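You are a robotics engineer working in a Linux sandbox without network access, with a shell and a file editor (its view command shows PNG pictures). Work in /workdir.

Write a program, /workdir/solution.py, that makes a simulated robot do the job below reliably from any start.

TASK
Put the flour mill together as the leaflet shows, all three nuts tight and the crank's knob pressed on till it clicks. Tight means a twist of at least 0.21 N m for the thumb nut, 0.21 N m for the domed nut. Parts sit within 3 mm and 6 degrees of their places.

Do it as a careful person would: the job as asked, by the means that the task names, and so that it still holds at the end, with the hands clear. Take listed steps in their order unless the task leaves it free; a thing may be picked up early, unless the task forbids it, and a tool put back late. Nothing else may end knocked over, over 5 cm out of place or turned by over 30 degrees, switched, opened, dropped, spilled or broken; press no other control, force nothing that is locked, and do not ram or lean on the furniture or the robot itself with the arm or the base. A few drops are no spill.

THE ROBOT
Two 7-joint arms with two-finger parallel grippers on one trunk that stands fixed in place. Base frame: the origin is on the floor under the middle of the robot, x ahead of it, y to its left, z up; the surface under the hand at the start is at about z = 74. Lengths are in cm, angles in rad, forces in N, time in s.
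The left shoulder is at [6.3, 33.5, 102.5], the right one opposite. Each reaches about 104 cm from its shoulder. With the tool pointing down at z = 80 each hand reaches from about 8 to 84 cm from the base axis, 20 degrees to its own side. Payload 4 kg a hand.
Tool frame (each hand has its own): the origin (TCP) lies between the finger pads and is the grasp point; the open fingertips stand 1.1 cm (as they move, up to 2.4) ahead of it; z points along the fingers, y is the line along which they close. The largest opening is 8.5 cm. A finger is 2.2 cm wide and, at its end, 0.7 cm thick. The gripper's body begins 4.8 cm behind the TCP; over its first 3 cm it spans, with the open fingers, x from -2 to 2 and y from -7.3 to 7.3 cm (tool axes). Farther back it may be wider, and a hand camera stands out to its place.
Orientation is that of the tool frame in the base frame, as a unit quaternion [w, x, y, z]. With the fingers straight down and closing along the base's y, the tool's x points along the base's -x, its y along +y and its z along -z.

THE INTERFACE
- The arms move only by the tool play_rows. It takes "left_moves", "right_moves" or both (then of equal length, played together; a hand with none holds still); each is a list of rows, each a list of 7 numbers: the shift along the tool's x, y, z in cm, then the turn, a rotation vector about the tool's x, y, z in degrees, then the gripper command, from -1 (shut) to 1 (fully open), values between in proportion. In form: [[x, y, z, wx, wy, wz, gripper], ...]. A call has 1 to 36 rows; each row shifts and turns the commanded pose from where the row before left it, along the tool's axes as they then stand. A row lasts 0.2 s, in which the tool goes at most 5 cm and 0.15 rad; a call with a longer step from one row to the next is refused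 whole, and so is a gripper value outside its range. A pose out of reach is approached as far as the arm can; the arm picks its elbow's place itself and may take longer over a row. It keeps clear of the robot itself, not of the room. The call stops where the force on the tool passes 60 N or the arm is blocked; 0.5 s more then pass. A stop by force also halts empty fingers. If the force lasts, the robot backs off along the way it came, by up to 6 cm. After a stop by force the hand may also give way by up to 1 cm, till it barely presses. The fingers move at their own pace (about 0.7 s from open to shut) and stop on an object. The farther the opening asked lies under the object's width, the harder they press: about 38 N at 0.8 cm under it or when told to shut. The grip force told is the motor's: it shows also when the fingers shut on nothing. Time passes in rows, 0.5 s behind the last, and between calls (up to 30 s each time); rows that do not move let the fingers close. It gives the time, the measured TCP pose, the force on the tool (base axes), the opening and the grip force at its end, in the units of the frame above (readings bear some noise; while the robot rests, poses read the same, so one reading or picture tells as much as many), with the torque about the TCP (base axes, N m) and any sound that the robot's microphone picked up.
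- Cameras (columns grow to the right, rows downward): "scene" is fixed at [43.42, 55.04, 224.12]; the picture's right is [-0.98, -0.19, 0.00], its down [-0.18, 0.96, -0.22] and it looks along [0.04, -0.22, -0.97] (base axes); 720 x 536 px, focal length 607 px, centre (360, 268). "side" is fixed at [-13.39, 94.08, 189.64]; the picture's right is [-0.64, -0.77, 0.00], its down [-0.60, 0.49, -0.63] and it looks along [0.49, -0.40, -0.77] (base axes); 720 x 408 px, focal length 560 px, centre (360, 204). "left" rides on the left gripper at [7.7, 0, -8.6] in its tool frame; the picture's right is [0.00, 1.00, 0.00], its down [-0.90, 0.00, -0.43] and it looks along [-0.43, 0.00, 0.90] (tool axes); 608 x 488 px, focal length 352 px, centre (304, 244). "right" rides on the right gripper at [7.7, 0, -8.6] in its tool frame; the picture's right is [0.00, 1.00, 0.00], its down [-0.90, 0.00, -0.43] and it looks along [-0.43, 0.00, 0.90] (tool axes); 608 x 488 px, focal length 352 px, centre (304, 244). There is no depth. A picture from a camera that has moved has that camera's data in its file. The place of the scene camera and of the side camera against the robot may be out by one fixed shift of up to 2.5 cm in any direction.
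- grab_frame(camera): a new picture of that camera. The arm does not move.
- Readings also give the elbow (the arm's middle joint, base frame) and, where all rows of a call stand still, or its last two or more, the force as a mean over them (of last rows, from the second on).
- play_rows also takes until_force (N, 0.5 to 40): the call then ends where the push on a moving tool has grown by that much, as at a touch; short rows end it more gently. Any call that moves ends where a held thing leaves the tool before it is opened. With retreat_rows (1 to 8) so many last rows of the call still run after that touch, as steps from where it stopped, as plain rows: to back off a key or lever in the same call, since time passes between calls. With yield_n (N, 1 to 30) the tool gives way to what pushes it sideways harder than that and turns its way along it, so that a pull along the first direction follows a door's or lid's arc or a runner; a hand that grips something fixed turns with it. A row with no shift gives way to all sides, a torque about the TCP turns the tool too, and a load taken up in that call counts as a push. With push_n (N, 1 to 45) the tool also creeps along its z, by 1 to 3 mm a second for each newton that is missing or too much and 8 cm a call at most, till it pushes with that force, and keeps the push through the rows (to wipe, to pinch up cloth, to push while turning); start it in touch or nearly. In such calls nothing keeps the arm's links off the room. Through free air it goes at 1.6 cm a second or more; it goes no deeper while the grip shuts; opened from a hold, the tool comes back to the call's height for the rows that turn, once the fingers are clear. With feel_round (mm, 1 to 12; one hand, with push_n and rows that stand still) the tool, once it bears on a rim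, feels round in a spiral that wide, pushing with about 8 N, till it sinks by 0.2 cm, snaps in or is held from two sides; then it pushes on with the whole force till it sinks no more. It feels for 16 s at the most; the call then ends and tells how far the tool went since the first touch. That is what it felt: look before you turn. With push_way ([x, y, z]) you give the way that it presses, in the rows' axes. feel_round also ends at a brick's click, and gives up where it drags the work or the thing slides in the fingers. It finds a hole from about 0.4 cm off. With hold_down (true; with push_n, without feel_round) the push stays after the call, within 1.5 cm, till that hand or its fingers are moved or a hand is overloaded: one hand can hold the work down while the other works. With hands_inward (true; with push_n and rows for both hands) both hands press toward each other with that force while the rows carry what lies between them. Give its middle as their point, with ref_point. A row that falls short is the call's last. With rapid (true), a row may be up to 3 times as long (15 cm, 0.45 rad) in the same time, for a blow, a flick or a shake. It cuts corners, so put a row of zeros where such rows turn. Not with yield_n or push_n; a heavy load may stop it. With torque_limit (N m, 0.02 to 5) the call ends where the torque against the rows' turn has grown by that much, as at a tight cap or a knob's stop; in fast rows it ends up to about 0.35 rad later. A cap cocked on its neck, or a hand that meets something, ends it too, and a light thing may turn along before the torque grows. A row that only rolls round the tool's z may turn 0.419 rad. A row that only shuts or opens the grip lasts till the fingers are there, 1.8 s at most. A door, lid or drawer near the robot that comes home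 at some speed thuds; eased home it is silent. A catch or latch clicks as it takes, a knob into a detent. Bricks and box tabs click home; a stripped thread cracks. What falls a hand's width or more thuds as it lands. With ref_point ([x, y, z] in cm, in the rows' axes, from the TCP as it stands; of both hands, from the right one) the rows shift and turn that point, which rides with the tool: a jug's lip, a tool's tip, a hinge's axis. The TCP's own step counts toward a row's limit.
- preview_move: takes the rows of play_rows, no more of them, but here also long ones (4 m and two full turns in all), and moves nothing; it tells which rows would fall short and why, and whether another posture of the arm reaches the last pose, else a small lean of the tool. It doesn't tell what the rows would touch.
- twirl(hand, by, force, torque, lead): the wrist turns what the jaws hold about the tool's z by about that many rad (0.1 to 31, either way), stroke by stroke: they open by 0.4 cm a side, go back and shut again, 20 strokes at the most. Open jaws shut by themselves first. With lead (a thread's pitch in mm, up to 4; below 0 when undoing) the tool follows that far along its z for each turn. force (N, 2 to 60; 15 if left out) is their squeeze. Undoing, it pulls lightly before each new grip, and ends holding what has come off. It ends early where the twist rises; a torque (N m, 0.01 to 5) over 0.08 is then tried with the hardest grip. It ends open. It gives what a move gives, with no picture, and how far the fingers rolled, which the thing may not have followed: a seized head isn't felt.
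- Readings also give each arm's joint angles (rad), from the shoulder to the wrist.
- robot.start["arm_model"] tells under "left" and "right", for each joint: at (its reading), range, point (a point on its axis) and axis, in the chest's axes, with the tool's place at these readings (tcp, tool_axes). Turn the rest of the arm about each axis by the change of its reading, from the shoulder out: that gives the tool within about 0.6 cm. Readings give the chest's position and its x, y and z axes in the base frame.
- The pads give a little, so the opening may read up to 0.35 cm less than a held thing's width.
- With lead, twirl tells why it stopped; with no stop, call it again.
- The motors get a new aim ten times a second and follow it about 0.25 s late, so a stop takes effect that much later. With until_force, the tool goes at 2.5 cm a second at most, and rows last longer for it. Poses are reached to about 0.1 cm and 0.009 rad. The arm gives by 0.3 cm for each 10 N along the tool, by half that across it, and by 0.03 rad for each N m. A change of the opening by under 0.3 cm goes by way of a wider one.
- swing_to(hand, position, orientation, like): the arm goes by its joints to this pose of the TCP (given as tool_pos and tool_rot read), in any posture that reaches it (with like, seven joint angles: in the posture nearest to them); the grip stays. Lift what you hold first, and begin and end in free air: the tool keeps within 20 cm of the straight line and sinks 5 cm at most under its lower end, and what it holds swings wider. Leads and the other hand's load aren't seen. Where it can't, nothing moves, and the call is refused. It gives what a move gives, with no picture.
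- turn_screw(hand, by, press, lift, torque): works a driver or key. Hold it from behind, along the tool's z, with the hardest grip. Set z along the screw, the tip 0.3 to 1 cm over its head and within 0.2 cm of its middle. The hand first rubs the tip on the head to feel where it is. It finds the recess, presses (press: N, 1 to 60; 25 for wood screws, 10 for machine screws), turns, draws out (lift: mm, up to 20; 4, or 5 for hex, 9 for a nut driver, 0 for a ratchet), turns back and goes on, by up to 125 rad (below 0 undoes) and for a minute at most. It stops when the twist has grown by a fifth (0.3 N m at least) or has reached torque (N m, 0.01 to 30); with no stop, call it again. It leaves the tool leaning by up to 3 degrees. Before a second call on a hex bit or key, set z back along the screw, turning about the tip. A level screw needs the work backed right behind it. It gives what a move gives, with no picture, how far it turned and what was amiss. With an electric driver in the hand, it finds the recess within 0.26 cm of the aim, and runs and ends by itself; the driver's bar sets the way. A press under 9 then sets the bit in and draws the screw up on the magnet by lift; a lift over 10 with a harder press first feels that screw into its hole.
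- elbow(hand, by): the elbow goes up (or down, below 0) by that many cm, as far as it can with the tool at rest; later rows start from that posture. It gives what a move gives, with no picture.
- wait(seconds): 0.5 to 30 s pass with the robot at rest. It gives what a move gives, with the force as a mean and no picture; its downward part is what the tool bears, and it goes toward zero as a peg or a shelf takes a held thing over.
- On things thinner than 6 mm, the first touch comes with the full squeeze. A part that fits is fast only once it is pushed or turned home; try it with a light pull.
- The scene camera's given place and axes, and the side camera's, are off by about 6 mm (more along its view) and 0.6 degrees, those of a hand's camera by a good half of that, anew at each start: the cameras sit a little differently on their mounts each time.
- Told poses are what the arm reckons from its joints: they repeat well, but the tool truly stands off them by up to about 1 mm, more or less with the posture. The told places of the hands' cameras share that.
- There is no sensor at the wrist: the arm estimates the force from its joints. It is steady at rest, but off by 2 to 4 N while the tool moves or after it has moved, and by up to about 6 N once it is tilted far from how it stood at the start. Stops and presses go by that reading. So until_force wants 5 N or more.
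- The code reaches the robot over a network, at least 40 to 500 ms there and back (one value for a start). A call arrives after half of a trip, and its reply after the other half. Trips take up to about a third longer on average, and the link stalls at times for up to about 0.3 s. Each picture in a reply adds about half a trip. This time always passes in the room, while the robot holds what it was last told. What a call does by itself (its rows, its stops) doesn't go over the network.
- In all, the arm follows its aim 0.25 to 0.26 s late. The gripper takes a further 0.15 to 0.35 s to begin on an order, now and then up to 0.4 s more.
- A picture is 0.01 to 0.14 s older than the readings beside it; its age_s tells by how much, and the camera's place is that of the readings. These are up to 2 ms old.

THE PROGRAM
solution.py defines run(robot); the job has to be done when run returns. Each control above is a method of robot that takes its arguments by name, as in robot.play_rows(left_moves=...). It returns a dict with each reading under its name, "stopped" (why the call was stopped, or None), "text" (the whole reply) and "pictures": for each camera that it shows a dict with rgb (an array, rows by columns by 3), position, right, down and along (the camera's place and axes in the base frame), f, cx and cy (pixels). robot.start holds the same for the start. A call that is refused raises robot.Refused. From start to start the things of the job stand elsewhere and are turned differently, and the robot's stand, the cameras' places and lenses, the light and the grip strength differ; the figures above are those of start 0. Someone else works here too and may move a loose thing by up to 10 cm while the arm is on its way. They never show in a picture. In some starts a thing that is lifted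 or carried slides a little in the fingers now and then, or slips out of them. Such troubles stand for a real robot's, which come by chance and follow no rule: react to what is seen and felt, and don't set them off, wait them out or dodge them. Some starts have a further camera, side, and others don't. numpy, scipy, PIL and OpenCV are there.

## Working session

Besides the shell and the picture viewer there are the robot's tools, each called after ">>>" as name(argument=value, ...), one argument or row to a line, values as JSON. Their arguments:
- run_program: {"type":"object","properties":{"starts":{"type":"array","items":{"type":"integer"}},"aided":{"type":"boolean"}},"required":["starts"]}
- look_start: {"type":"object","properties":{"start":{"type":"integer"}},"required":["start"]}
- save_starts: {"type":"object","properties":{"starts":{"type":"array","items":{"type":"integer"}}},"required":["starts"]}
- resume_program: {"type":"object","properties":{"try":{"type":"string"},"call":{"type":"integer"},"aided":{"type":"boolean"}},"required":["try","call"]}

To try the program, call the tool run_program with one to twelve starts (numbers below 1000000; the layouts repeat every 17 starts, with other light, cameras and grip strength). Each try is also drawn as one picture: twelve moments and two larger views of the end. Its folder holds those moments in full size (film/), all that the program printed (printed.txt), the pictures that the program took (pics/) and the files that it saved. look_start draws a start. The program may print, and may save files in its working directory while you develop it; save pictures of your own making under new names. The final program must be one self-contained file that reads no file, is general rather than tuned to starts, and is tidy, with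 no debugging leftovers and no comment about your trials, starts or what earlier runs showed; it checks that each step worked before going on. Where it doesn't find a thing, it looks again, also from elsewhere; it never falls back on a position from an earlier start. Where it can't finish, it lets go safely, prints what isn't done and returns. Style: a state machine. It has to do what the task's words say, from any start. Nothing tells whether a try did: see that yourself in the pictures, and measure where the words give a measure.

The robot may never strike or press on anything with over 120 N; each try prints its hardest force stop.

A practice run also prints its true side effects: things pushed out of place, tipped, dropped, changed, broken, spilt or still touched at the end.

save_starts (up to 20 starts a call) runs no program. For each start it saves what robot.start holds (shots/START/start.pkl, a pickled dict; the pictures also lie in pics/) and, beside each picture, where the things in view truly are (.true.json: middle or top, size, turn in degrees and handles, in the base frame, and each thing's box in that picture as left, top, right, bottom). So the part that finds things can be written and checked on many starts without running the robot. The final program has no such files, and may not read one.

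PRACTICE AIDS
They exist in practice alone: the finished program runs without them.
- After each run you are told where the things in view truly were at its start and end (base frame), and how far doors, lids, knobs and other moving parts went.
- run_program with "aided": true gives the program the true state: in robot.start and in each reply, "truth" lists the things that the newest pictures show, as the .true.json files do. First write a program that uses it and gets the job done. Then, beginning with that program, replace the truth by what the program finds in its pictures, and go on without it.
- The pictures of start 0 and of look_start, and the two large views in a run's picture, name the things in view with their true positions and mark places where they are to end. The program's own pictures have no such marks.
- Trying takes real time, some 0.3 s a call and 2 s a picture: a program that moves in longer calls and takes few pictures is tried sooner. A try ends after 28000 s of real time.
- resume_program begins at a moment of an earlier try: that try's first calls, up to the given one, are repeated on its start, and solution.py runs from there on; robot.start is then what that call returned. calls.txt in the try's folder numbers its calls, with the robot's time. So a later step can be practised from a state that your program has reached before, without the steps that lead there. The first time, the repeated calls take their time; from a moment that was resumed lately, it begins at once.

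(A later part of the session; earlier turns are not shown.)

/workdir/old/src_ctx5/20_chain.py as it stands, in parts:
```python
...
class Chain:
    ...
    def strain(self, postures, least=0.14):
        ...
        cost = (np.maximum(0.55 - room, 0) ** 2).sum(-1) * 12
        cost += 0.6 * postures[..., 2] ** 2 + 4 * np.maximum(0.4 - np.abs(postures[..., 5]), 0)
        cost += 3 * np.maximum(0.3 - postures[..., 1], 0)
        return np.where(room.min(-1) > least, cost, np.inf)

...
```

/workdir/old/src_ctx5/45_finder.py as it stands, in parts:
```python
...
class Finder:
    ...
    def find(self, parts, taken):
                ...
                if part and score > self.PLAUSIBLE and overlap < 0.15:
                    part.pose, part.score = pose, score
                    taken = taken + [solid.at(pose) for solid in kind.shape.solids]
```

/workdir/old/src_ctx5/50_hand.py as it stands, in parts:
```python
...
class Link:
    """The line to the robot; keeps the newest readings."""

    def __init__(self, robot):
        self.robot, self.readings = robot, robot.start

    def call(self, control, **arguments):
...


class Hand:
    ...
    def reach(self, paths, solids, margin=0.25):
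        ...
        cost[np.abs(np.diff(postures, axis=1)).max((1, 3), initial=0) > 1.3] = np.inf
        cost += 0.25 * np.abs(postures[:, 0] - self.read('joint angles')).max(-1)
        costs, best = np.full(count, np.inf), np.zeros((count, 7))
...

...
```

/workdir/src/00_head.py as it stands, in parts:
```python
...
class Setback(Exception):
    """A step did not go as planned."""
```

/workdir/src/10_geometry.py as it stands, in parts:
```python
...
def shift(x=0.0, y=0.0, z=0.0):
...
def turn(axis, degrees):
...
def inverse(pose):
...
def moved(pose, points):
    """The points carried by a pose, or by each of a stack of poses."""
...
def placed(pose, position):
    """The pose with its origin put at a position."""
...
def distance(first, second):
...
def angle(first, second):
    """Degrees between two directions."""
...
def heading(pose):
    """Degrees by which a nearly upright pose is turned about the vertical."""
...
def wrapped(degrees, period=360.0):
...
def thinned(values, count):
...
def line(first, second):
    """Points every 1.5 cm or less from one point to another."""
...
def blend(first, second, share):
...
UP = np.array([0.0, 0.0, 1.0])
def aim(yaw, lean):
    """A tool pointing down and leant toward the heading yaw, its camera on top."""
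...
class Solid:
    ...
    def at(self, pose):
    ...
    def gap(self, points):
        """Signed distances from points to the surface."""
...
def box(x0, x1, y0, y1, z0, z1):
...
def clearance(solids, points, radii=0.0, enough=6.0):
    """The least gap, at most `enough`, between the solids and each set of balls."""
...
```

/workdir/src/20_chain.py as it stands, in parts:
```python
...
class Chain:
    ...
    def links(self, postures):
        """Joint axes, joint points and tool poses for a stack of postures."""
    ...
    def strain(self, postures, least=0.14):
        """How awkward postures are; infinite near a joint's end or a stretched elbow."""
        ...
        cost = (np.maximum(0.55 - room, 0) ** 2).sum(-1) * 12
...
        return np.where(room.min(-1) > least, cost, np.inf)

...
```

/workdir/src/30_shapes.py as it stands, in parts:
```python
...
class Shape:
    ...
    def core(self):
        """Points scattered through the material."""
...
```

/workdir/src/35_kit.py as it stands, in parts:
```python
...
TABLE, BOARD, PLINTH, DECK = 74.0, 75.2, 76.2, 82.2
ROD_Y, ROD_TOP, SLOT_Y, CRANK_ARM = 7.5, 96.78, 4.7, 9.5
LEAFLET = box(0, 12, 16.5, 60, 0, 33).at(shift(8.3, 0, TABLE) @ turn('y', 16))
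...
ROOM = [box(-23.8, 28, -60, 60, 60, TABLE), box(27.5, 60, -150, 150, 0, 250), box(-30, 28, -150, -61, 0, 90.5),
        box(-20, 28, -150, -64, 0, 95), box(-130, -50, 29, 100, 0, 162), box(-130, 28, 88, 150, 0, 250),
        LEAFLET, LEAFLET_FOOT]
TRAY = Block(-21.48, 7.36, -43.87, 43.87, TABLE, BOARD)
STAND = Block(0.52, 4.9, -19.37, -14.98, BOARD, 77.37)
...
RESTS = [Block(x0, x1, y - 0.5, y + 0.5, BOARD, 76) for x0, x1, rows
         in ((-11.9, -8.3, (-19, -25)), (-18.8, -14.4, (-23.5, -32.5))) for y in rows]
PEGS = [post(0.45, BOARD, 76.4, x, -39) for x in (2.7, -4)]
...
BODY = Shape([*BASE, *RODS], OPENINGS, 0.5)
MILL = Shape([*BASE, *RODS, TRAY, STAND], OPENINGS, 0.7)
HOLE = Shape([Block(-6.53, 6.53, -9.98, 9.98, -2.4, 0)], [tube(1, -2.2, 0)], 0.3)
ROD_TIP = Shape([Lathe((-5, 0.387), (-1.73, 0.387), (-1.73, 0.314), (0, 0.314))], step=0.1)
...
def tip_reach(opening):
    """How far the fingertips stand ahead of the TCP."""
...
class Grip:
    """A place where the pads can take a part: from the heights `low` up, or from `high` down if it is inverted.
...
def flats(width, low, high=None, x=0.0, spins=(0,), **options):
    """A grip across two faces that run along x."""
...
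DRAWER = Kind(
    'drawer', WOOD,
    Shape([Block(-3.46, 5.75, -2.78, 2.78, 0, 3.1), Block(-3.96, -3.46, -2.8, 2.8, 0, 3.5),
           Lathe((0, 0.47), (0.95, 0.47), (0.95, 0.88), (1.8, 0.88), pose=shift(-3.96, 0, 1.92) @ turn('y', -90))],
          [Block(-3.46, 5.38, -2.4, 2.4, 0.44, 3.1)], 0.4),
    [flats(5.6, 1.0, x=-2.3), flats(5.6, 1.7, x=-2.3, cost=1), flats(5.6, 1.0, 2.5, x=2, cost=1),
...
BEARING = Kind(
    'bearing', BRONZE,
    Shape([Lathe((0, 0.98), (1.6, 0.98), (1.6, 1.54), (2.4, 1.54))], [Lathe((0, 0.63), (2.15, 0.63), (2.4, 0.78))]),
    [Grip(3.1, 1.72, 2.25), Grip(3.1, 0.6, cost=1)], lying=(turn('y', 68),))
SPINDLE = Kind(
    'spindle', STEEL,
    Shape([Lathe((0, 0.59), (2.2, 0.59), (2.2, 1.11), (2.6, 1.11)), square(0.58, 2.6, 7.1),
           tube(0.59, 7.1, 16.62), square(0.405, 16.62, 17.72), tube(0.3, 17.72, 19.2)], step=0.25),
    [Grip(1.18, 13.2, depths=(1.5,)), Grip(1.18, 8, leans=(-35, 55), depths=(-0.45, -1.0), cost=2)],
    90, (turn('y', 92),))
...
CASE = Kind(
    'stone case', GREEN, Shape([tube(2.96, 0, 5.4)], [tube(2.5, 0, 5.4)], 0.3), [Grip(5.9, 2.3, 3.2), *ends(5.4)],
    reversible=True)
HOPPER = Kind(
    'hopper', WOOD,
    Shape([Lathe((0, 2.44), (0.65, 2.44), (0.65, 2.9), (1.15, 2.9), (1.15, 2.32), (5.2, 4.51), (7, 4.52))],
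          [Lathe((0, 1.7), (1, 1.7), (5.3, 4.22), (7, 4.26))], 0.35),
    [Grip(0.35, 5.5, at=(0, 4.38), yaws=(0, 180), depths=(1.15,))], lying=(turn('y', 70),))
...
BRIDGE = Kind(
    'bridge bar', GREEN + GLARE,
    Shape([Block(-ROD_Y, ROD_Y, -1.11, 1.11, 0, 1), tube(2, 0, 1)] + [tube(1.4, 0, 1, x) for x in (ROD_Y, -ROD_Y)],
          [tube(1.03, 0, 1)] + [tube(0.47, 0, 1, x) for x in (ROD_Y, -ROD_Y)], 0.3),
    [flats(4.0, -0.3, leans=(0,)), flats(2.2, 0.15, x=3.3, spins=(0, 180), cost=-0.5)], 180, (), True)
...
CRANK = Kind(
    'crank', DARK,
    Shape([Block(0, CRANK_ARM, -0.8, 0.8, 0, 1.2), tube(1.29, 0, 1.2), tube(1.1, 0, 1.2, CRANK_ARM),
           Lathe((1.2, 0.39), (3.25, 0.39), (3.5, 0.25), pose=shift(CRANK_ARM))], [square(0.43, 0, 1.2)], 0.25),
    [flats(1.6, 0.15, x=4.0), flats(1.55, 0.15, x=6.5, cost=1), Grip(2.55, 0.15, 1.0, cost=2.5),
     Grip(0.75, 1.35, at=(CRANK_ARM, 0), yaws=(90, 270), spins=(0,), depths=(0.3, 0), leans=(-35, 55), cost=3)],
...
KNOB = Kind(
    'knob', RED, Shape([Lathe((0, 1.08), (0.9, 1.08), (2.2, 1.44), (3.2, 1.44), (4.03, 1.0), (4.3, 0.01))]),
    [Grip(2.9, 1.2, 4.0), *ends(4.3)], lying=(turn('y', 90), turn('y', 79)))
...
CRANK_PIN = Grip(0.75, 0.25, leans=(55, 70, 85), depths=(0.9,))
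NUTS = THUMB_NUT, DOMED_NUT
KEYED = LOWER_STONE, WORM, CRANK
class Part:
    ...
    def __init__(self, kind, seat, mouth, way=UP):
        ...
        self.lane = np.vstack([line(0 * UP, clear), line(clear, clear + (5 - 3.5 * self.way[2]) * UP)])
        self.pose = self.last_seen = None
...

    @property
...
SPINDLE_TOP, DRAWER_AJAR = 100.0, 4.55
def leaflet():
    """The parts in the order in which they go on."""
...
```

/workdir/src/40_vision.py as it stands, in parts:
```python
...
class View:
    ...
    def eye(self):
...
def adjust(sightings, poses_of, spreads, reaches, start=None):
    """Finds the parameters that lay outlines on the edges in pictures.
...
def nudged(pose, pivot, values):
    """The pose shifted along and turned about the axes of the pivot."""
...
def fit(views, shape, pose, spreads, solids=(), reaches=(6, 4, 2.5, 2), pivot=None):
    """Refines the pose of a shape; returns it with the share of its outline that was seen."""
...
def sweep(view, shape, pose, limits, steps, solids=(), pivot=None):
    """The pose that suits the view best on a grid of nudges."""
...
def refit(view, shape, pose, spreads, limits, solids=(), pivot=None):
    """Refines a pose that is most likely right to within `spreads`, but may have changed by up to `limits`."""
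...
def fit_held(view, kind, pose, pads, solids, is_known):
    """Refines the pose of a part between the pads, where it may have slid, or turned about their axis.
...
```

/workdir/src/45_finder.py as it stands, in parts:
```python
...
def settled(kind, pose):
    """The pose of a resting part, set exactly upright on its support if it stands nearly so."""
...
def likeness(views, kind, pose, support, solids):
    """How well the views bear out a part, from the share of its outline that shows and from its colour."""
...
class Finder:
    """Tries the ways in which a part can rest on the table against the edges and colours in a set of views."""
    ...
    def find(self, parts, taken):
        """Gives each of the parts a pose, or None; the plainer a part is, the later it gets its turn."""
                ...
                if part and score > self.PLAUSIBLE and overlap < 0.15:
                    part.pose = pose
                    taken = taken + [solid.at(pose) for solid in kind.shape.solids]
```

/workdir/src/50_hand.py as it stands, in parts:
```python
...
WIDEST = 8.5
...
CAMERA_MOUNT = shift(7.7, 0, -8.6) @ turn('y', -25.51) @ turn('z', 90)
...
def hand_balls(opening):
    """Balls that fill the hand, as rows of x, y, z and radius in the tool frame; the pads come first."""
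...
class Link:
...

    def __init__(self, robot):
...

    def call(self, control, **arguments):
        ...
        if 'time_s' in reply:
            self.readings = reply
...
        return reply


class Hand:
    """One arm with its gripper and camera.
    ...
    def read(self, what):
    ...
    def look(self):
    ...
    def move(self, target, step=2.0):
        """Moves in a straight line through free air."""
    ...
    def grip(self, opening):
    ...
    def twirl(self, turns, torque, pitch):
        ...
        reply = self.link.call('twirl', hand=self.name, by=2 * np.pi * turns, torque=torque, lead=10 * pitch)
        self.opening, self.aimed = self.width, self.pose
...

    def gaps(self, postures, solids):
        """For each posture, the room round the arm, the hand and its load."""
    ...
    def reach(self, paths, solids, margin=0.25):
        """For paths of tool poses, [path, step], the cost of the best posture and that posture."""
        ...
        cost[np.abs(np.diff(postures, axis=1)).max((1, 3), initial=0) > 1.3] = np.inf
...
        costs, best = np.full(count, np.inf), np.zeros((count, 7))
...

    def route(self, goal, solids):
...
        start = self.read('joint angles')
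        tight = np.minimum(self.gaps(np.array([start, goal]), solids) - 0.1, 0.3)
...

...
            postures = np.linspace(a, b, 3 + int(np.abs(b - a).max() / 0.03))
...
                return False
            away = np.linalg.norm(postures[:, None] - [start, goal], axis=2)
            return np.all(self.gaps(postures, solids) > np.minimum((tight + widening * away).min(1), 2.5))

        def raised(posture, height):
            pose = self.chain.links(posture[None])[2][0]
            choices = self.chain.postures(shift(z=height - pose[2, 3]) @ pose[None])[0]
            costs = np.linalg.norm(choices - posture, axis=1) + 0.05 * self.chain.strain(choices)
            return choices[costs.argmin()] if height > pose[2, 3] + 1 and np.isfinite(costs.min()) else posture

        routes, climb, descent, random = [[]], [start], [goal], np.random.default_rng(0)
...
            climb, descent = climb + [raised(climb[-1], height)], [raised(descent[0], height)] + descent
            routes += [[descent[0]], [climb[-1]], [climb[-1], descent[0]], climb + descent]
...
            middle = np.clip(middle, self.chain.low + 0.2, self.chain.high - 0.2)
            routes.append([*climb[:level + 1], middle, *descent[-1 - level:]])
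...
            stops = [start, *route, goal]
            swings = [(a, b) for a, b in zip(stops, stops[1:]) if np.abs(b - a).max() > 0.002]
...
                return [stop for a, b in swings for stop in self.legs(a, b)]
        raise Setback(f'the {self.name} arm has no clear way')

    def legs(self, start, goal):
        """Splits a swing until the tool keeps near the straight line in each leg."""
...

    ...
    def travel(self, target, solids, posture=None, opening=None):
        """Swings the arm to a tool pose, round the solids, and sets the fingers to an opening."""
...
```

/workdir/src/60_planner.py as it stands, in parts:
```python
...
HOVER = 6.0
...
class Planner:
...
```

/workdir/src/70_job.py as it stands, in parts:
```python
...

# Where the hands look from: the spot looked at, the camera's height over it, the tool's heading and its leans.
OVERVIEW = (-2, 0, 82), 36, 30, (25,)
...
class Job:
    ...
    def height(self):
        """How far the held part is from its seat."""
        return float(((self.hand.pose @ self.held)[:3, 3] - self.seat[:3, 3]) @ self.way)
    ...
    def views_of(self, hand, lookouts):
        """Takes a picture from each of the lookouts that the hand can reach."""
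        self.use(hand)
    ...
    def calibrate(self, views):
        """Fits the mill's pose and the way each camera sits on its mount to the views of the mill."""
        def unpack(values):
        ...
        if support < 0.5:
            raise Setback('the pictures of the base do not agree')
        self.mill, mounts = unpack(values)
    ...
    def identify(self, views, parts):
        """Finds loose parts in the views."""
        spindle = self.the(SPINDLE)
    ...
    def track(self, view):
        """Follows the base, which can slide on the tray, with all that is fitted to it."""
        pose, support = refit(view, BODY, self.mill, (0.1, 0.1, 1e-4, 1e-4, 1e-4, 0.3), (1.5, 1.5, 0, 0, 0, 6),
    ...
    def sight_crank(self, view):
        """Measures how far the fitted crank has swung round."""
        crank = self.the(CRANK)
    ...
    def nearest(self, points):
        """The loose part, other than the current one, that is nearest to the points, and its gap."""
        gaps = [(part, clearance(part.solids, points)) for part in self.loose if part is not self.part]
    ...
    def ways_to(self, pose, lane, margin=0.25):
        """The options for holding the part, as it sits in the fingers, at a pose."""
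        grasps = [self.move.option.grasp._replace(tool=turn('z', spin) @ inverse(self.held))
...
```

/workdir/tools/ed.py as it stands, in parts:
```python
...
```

```bash
cd /workdir && python - <<'E'
exec(open('tools/ed.py').read())
edit('src/35_kit.py',
("""CRANK_PIN = Grip(""","""DRAWER_PUSH = flats(0.0, 1.2, x=-6.86, leans=(0,))
CRANK_PIN = Grip("""),
("""        self.pose = self.last_seen = None
        self.fitted, self.setbacks, self.moves = False, 0, 0
""","""        self.pose = self.last_seen = None
        self.fitted, self.to_fasten = False, kind in (*NUTS, KNOB)
        self.setbacks = self.approaches = 0
"""))
edit('src/45_finder.py',("part.pose, part.score = pose, score","part.pose = pose"))
edit('src/50_hand.py',
('''    """The line to the robot; keeps the newest readings."""

    def __init__(self, robot):
        self.robot, self.readings = robot, robot.start
''','''    """The line to the robot; keeps the newest readings and the sounds that were heard."""

    def __init__(self, robot):
        self.robot, self.readings, self.sounds = robot, robot.start, ''
'''),
("""            self.readings = reply
""","""            self.readings = reply
            self.sounds += str(reply.get('heard') or '')
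"""),
("""        \"\"\"Screws what stands between the fingers on by so many turns, or until it is tight; ends open.\"\"\"""",
 """        \"\"\"Screws what stands between the fingers on by so many turns, and ends open; tells why it stopped early.\"\"\""""),
("""        self.opening, self.aimed = self.width, self.pose
        return reply
""","""        self.opening, self.aimed = self.width, self.pose
        return reply['stopped']
"""),
("cost += 0.25 * np.abs(postures[:, 0] - self.read('joint angles')).max(-1)",
 "cost += (0.5 if len(self.load) else 0.25) * np.abs(postures[:, 0] - self.read('joint angles')).max(-1)"),
)
between('src/50_hand.py','    def route(','    def legs(','''    def route(self, goal, solids):
        """Postures to swing through, without touching anything and if possible without tipping the load."""
        start = self.read('joint angles')
        tight = np.minimum(self.gaps(np.array([start, goal]), solids) - 0.1, 0.3)
        verticals = self.chain.links(np.array([start, goal]))[2][:, 2, :3]

        def is_clear(a, b, widening, tipping):
            postures = np.linspace(a, b, 3 + int(np.abs(b - a).max() / 0.03))
            tilts = np.arccos(np.clip(self.chain.links(postures)[2][:, 2, :3] @ verticals.T, -1, 1))
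            if len(self.load) and np.degrees(tilts.sum(1).max()) > angle(*verticals) + 2 * tipping:
                return False
            away = np.linalg.norm(postures[:, None] - [start, goal], axis=2)
            return np.all(self.gaps(postures, solids) > np.minimum((tight + widening * away).min(1), 2.5))

        def raised(posture, height):
            pose = self.chain.links(posture[None])[2][0]
            choices = self.chain.postures(shift(z=height - pose[2, 3]) @ pose[None])[0]
            costs = np.linalg.norm(choices - posture, axis=1) + 0.05 * self.chain.strain(choices)
            return choices[costs.argmin()] if height > pose[2, 3] + 1 and np.isfinite(costs.min()) else posture

        routes, climb, descent, random = [[]], [start], [goal], np.random.default_rng(0)
        for height in (90, 97, 104, 111, 118):
            climb, descent = climb + [raised(climb[-1], height)], [raised(descent[0], height)] + descent
            routes += [[descent[0]], [climb[-1]], [climb[-1], descent[0]], climb + descent]
        for spread, level in itertools.product(np.linspace(0.05, 0.45, 12), (0, 2, 3, 4, 5)):
            middle = (climb[level] + descent[-1 - level]) / 2 + random.normal(0, spread, 7)
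            middle = np.clip(middle, self.chain.low + 0.2, self.chain.high - 0.2)
            routes.append([*climb[:level + 1], middle, *descent[-1 - level:]])
        for limits, route in itertools.product(((5, 25), (1, 35), (1, 180)), routes):
            stops = [start, *route, goal]
            swings = [(a, b) for a, b in zip(stops, stops[1:]) if np.abs(b - a).max() > 0.002]
            if all(is_clear(a, b, *limits) for a, b in swings):
                return [stop for a, b in swings for stop in self.legs(a, b)]
        raise Setback(f'the {self.name} arm has no clear way')

''')
edit('src/20_chain.py',("cost += 0.6 * postures[..., 2] ** 2 + 4 * np.maximum(0.4 - np.abs(postures[..., 5]), 0)\n        cost += 3 * np.maximum(0.3 - postures[..., 1], 0)",
"cost += 0.6 * postures[..., 2] ** 2 + 0.1 * postures[..., 4] ** 2\n        cost += 4 * np.maximum(0.4 - np.abs(postures[..., 5]), 0) + 3 * np.maximum(0.3 - postures[..., 1], 0)"))
E
grep -h -B1 -A1 "TEXT" runs/011_start11/log.txt | cut -c1-330 | sed -n 1,14p; grep -h "twirl" runs/011_start*/log.txt | sed -E 's/.*\] ([a-z].*)? ?\{/\1 {/' | sed -E "s/'fingers rolled': [0-9.]+//; s/'strokes': [0-9]+//" | sort | uniq -c | sort -rn | head
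```

```text
  #254 529s l twirl {'by': 12.566370614359172, 'torque': 0.33, 'lead': 1.5} [-0.03  7.39 98.25] F [ 0 -1  0] w 4.08 part [-0.04  7.39 95.63]  {'fingers rolled': 12.566, 'strokes': 5}
   TEXT ['fingers rolled: 12.566', 'strokes: 5'] [0.23 0.2  0.03]
  look v48 call 255 TRUE [ 12.04 -40.97  74.7 ] yaw 137.0 tilt 0 z [74.0, 75.4] TRUE [-0.04  7.43 96.3 ] yaw 127.0 tilt 0 z [95.5, 97.0]
--
  #257 590s l twirl {'by': 12.566370614359172, 'torque': 0.33, 'lead': 1.5} [-0.    7.43 98.02] F [0 0 2] w 3.88 part [-0.01  7.44 95.4 ]  {'fingers rolled': 12.566, 'strokes': 5}
   TEXT ['fingers rolled: 12.566', 'strokes: 5'] [0.15 0.1  0.05]
  look v49 call 258 TRUE [ 12.04 -40.97  74.7 ] yaw 137.0 tilt 0 z [74.0, 75.4] TRUE [-0.04  7.43 96.  ] yaw 127.0 tilt 0 z [95.3, 96.7]
--
  #260 652s l twirl {'by': 12.566370614359172, 'torque': 0.33, 'lead': 1.25} [ 0.02  7.44 97.66] F [-1 -2  0] w 3.88 part [ 0.02  7.48 95.04]  {'fingers rolled': 12.566, 'strokes': 5}
   TEXT ['fingers rolled: 12.566', 'strokes: 5'] [0.42 0.09 0.09]
  look v50 call 261 TRUE [ 12.04 -40.97  74.7 ] yaw 137.0 tilt 0 z [74.0, 75.4] TRUE [-0.04  7.43 95.8 ] yaw 128.0 tilt 0 z [95.0, 96.5]
--
  #263 667s l twirl {'by': 12.566370614359172, 'torque': 0.33, 'lead': 1.2222222222222239} [ 0.04  7.42 97.63] F [0 0 1] w 3.88 part [ 0.04  7.44 95.01] the twist at the wrist rose to the torque asked for {'fingers rolled': 0.367, 'strokes': 2}
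   TEXT ['fingers rolled: 0.367', 'strokes: 2', 'stopped: the twist at the wrist rose to the torque asked for'] [ 0.05 -0.07  0.17]
     34  {, }
     12 the twist at the wrist rose to the torque asked for  {, }
      1 the grip shut on nothing  {'heard': 'thud', , }
```

```bash
cd /workdir && git status >/dev/null 2>&1; rm src/70_job.py; cat > src/65_bench.py <<'E'


# ---------------------------------------------------------------- keeping track of the work

# Where the hands look from: the spot looked at, the camera's height over it, the tool's heading and its leans.
OVERVIEW = (-2, 0, 82), 36, 30, (25,)
SLANTS = (110, (-5,)), (-90, (-5,)), (-40, (50,))
LOOKOUTS = {
    'left': [((-2, 0, 82), 29, *slant) for slant in SLANTS]
    + [((x, y, 75), height, None, (15, 25))
       for x, y, height in ((12, 6, 35), (-14, 12, 35), (-2, 28, 30), (-12, 30, 30), (-2, 47, 30), (-12, 47, 30))],
    'right': [((-6, -22, 76), 30, -50, (0, 10)), ((-2, -8, 78), 32, 20, (50,)), ((-2, 0, 82), 29, 60, (25,)),
              ((-3, -20, 76), 33, 130, (0, 10))]
    + [((x, y, 75), 35, None, (15, 25, 35))
       for x, y in ((14, -12), (-14, -4), (-12, -24), (14, -28), (8, -44), (-12, -44))]}
PARKED = {'left': shift(35, 61, 112) @ aim(0, 0), 'right': shift(35, -38, 112) @ aim(0, 0)}
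UNSEEN = [box(-24, 28, -60, 60, TABLE, 84)]
UNSEEN_TALL = [box(-3, 5, -34, 10, TABLE, 97)]


class Bench:
    """What is known of the work: where the mill and its parts are, and how the working hand holds its part."""

    def __init__(self, robot):
        self.link = Link(robot)
        self.left, self.right = self.hands = [Hand(self.link, name) for name in ('left', 'right')]
        self.parts = leaflet()
        self.tray = self.mill = self.part = self.move = self.hand = self.helper = self.held = None
        self.unseen = UNSEEN + UNSEEN_TALL

    # ---- what is where

    def the(self, kind):
        return next(part for part in self.parts if part.kind is kind)

    def other(self, hand):
        return self.left if hand is self.right else self.right

    def solids(self, without=None):
        fixed = ROOM + PEGS + [block.solids[0] for block in (TRAY, STAND, *RESTS)] + self.unseen
        return ([solid.at(self.tray) for solid in fixed] + [solid.at(self.mill) for solid in BODY.solids]
                + [solid for part in self.parts if part is not without for solid in part.solids])

    def obstacles(self, hand, without=None):
        return self.solids(without) + self.other(hand).solids()

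    def screens(self, without=()):
        """What may hide a part from a camera; the base comes first."""
        solids = [box(-6.3, 6.3, -9.7, 9.7, BOARD, DECK - 0.1).at(self.mill), LEAFLET.at(self.tray)]
        if self.held is not None and self.part not in without:
            solids += [solid.at(self.carried) for solid in self.part.kind.shape.solids]
        return solids + [solid for part in self.parts if part not in without for solid in part.solids]

    @property
    def loose(self):
        return [part for part in self.parts if not part.fitted]

    @property
    def carried(self):
        return self.hand.pose @ self.held

    @property
    def lane(self):
        return self.part.lane @ self.mill[:3, :3].T

    @property
    def way(self):
        return self.mill[:3, :3] @ self.part.way

    @property
    def seat(self):
        """Where the hand has to bring the current part, given how the spindle and the crank stand."""
        seat = self.mill @ self.part.seat
        if self.part.kind is KNOB and self.the(CRANK).fitted:
            return placed(seat, [*moved(self.the(CRANK).pose, [CRANK_ARM, 0, 0])[:2], seat[2, 3]])
        if self.part.kind in KEYED and self.the(SPINDLE).fitted:
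            return seat @ turn('z', wrapped(heading(self.the(SPINDLE).pose) - heading(self.mill), 90))
        return seat

    @property
    def home(self):
        """Where the current part is to end."""
        return shift(*self.way * -DRAWER_AJAR * (self.part.kind is DRAWER)) @ self.seat

    def height_of(self, pose):
        return float((pose[:3, 3] - self.seat[:3, 3]) @ self.way)

    @property
    def height(self):
        """How far the held part is from its seat."""
        return self.height_of(self.carried)

    def is_started(self, pose):
        """Whether the current part, at this pose, is already on the last stretch to its seat."""
        aside = np.linalg.norm(np.cross(pose[:3, 3] - self.seat[:3, 3], self.way))
        return aside < 0.8 and self.height_of(pose) < self.part.stroke + 0.3 and angle(pose[:3, 2], UP) < 20

    def way_out(self):
        """The offsets through which the current part can be lifted from where it rests."""
        pose = self.part.pose
        rise = (self.part.stroke + 2.5 - self.height_of(pose)) * self.way[2] * self.is_started(pose)
        return line(0 * UP, max(rise, HOVER) * UP)

    def planner(self, more=()):
        return Planner(self.hands, self.tray, self.part, self.way_out(), self.seat, self.lane,
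                       [*self.solids(self.part), *more])

    def nearest(self, points):
        """The loose part, other than the current one, that is nearest to the points, and its gap."""
        gaps = [(part, clearance(part.solids, points)) for part in self.loose if part is not self.part]
        return min(gaps, key=lambda each: each[1], default=(None, np.inf))

    def ways_to(self, pose, lane, margin=0.25):
        """The options for holding the part, as it sits in the fingers, at a pose."""
        kind = self.part.kind
        grasps = [self.move.option.grasp._replace(tool=turn('z', spin) @ inverse(self.held))
                  for spin in range(0, 360, kind.period if kind.period > 30 else 5)]
        return options(self.hand, grasps, pose, lane, self.solids(), (0.8,), margin)

    # ---- the hands

    def park(self, hand):
        if distance(hand.pose, PARKED[hand.name]) > 2:
            hand.travel(PARKED[hand.name], self.obstacles(hand))

    def dismiss_helper(self):
        helper, self.helper = self.helper, None
        if helper:
            helper.grip(3)
            helper.move(shift(z=3) @ helper.pose)

    def use(self, hand):
        self.dismiss_helper()
        self.park(self.other(hand))
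        self.hand = hand

    def holds(self):
        width = self.move.option.grasp.width
        return max(0.12, width - 0.55) < self.hand.width < width + 0.4

    # ---- looking

    def views_of(self, hand, lookouts):
        """Takes a picture from each of the lookouts that the hand can reach."""
        self.use(hand)
        views = []
        for spot, height, yaw, leans in lookouts:
            yaws = range(-180, 180, 30) if yaw is None else range(yaw - 20, yaw + 21, 10)
            cameras = [self.tray @ aim(each, lean) @ CAMERA_MOUNT for each in yaws for lean in leans]
            tools = np.array([placed(camera, moved(self.tray, spot) + camera[:3, 2] * height / camera[2, 2])
                              for camera in cameras]) @ inverse(CAMERA_MOUNT)
            solids, balls = self.obstacles(hand), hand_balls(WIDEST)
            costs, postures = hand.reach(tools[:, None], solids)
            costs[clearance(solids, moved(tools, balls[:, :3]), balls[:, 3]) < 1.5] = np.inf
            if np.isfinite(costs.min()):
                try:
                    hand.travel(tools[costs.argmin()], solids, postures[costs.argmin()], WIDEST)
                except Setback:
                    continue
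                views.append(hand.look())
        return views

    def calibrate(self, views):
        """Fits the mill's pose and the way each camera sits on its mount to the views of the mill."""
        def unpack(values):
            return (shift(*values[12:14]) @ self.mill @ turn('z', values[14]),
                    [nudged(np.eye(4), np.eye(4), each) for each in (values[:6], values[6:12])])

        def poses_of(values):
            mill, mounts = unpack(values)
            return [view.pose @ inverse(view.told @ mount) @ mill for mount, own in zip(mounts, views) for view in own]

        values, support = adjust([(view, MILL, ()) for own in views for view in own], poses_of,
                                 [0.3, 0.3, 0.5, 0.3, 0.3, 0.3] * 2 + [1, 1, 1], (12, 8, 5, 3, 2, 2))
        if support < 0.5:
            raise Setback('the pictures of the base do not agree')
        self.mill, mounts = unpack(values)
        self.tray = self.mill
        for hand, mount, own in zip(self.hands, mounts, views):
            hand.correction = mount
            for view in own:
                view.pose = view.told @ mount

    def identify(self, views, parts):
        """Finds loose parts in the views."""
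        if not views:
            return
        spindle = self.the(SPINDLE)
        if spindle in parts:
            stand = self.tray @ shift(*(STAND.low + STAND.high)[:2] / 2, BOARD)
            pose, support = max((fit(views, SPINDLE.shape, stand @ turn('z', yaw), (0.05, 0.05, 0.01, 0.5, 0.5, 5),
                                     self.screens(parts), (4, 3, 2), stand) for yaw in (0, 22, 45, 68)),
                                key=lambda each: each[1])
            if support > 0.3:
                spindle.pose, parts = pose, [part for part in parts if part is not spindle]
        taken = [solid for part in self.parts if part not in parts for solid in part.solids]
        Finder(views, self.tray, self.screens(self.parts)).find(parts, taken)
        for part in parts:
            if part.pose is not None:
                part.pose = settled(part.kind, part.pose)

    def find_started(self):
        """Looks from three sides for the current part on its way to its seat; returns its pose or None."""
        kind, mouth = self.part.kind, shift(*self.way * self.part.stroke)
        spot = moved(inverse(self.tray) @ blend(self.home, mouth @ self.seat, 0.3), kind.shape.centre)
        views = self.views_of(self.left, [(spot, 27, *slant) for slant in SLANTS])
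        if not views:
            return None
        self.track(views[-1])
        middle, screens = blend(self.home, mouth @ self.seat, 0.5), self.screens([self.part])
        limits = *np.abs(self.part.way) * distance(middle, self.home), 0, 0, min(kind.period / 2, 45)
        guesses = [sweep(view, kind.shape, middle, limits, (0.1, 3), screens, placed(self.mill, middle[:3, 3]))
                   for view in views]
        found = [fit(views, kind.shape, guess, (0.1, 0.1, 0.1, 2, 2, 4), screens) for guess in [self.home, *guesses]]
        scores = [likeness(views, kind, *each, screens) for each in found]
        return found[np.argmax(scores)][0] if max(scores) > 0.38 else None

    def measure(self, view, pose, limit):
        """Refines the pose of the current part, which rests within `limit` of a pose; None if it is not there."""
        kind, screens = self.part.kind, self.screens([self.part])
        spreads = (0.2, 0.2, 0.01, 0.05, 0.05, 5) if pose[2, 2] > 0.999 else (0.2, 0.2, 0.05, 2, 2, 4)
        pose, support = refit(view, kind.shape, pose, spreads, (limit, limit, 0, 0, 0, 16 * bool(kind.period)), screens)
        return pose if likeness([view], kind, pose, support, screens) > 0.28 else None

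    def track(self, view):
        """Follows the base, which can slide on the tray, with all that is fitted to it."""
        pose, support = refit(view, BODY, self.mill, (0.1, 0.1, 1e-4, 1e-4, 1e-4, 0.3), (1.5, 1.5, 0, 0, 0, 6),
                              self.screens()[1:], self.mill)
        if support > 0.35:
            for part in self.parts:
                if part.fitted:
                    part.pose = pose @ inverse(self.mill) @ part.pose
            self.mill = pose

    def sight_crank(self, view, screens=()):
        """Measures how far the fitted crank has swung round."""
        crank = self.the(CRANK)
        pose, support = refit(view, CRANK.shape, crank.pose, (0.04, 0.04, 0.01, 0.3, 0.3, 2), (0, 0, 0, 0, 0, 40),
                              [*self.screens([crank]), *screens], crank.pose)
        if support > 0.25:
            crank.pose = pose

    def sight_spindle(self, view):
        """Measures how the fitted spindle leans and is turned; returns its tip."""
        spindle = self.the(SPINDLE)
        foot, screens = placed(self.mill, spindle.pose[:3, 3]), self.screens([spindle])
        guess = sweep(view, SPINDLE.shape, spindle.pose, (0, 0, 0, 2, 2, 0), (1, 0.25), screens, foot)
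        pose, support = fit([view], SPINDLE.shape, guess, (0.03, 0.03, 0.02, 0.5, 0.5, 2), screens, (4, 3, 2), foot)
        if support > 0.25:
            spindle.pose = pose
        return moved(spindle.pose, SPINDLE.shape.high * UP)

    def sight_mouth(self, view):
        """How far what the current part has to go into or over is seen to lie off its nominal place."""
        part, kind = self.part, self.part.kind
        if kind is KNOB:
            self.sight_crank(view)
        mouth = self.seat[:3, 3] + self.way * part.stroke

        def offset(shape, pose, spot):
            screens = [solid.at(self.carried) for solid in kind.shape.solids]
            fitted, support = fit([view], shape, pose, (0.1, 0.1, 0.005, 0.01, 0.01, 0.5), screens, (4, 3, 2))
            return (moved(fitted @ inverse(pose), spot) - spot) * (support > 0.3)

        if kind is DRAWER:
            return 0.15 * UP
        if kind in (CASE, HOPPER):
            seen = self.parts[self.parts.index(part) - 1].centre - mouth
        elif kind is BRIDGE:
            tips = moved(self.mill, [[0, y, ROD_TOP] for y in (ROD_Y, -ROD_Y)])
            seen = np.mean([offset(ROD_TIP, shift(*tip), tip) for tip in tips], 0)
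        elif part.on_spindle:
            seen = self.sight_spindle(view) - mouth
        elif kind in (KNOB, SPINDLE):
            below = self.the(CRANK if kind is KNOB else BEARING)
            seen = offset(below.kind.shape, below.pose, mouth)
        else:
            seen = offset(HOLE if kind is BEARING else ROD_TIP, shift(*mouth), mouth)
        return seen * [1, 1, 0]

    def take(self, held):
        """Notes the pose of the part in the tool's frame."""
        shape, self.held = self.part.kind.shape, held
        spots = np.vstack([thinned(shape.points, 50), shape.core[:30]])
        self.hand.load = np.c_[moved(held, spots), np.full(len(spots), 0.2)]

    def inspect_load(self, view, is_known=True):
        """Measures how the part sits in the fingers; tells whether it could be made out."""
        if not self.holds():
            raise Setback('it is no longer between the fingers')
        pads = moved(view.tool, [0, 0, tip_reach(self.hand.width) - 1])
        pose, support = fit_held(view, self.part.kind, view.tool @ self.held, pads, self.screens([self.part]), is_known)
        if support > 0.3:
            self.take(inverse(view.tool) @ pose)
        return support > 0.3

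    def has_slid(self, held):
        return distance(held, self.held) > 0.7 or angle(held[:3, 2], self.held[:3, 2]) > 6
E
```

```text
(no output)
```

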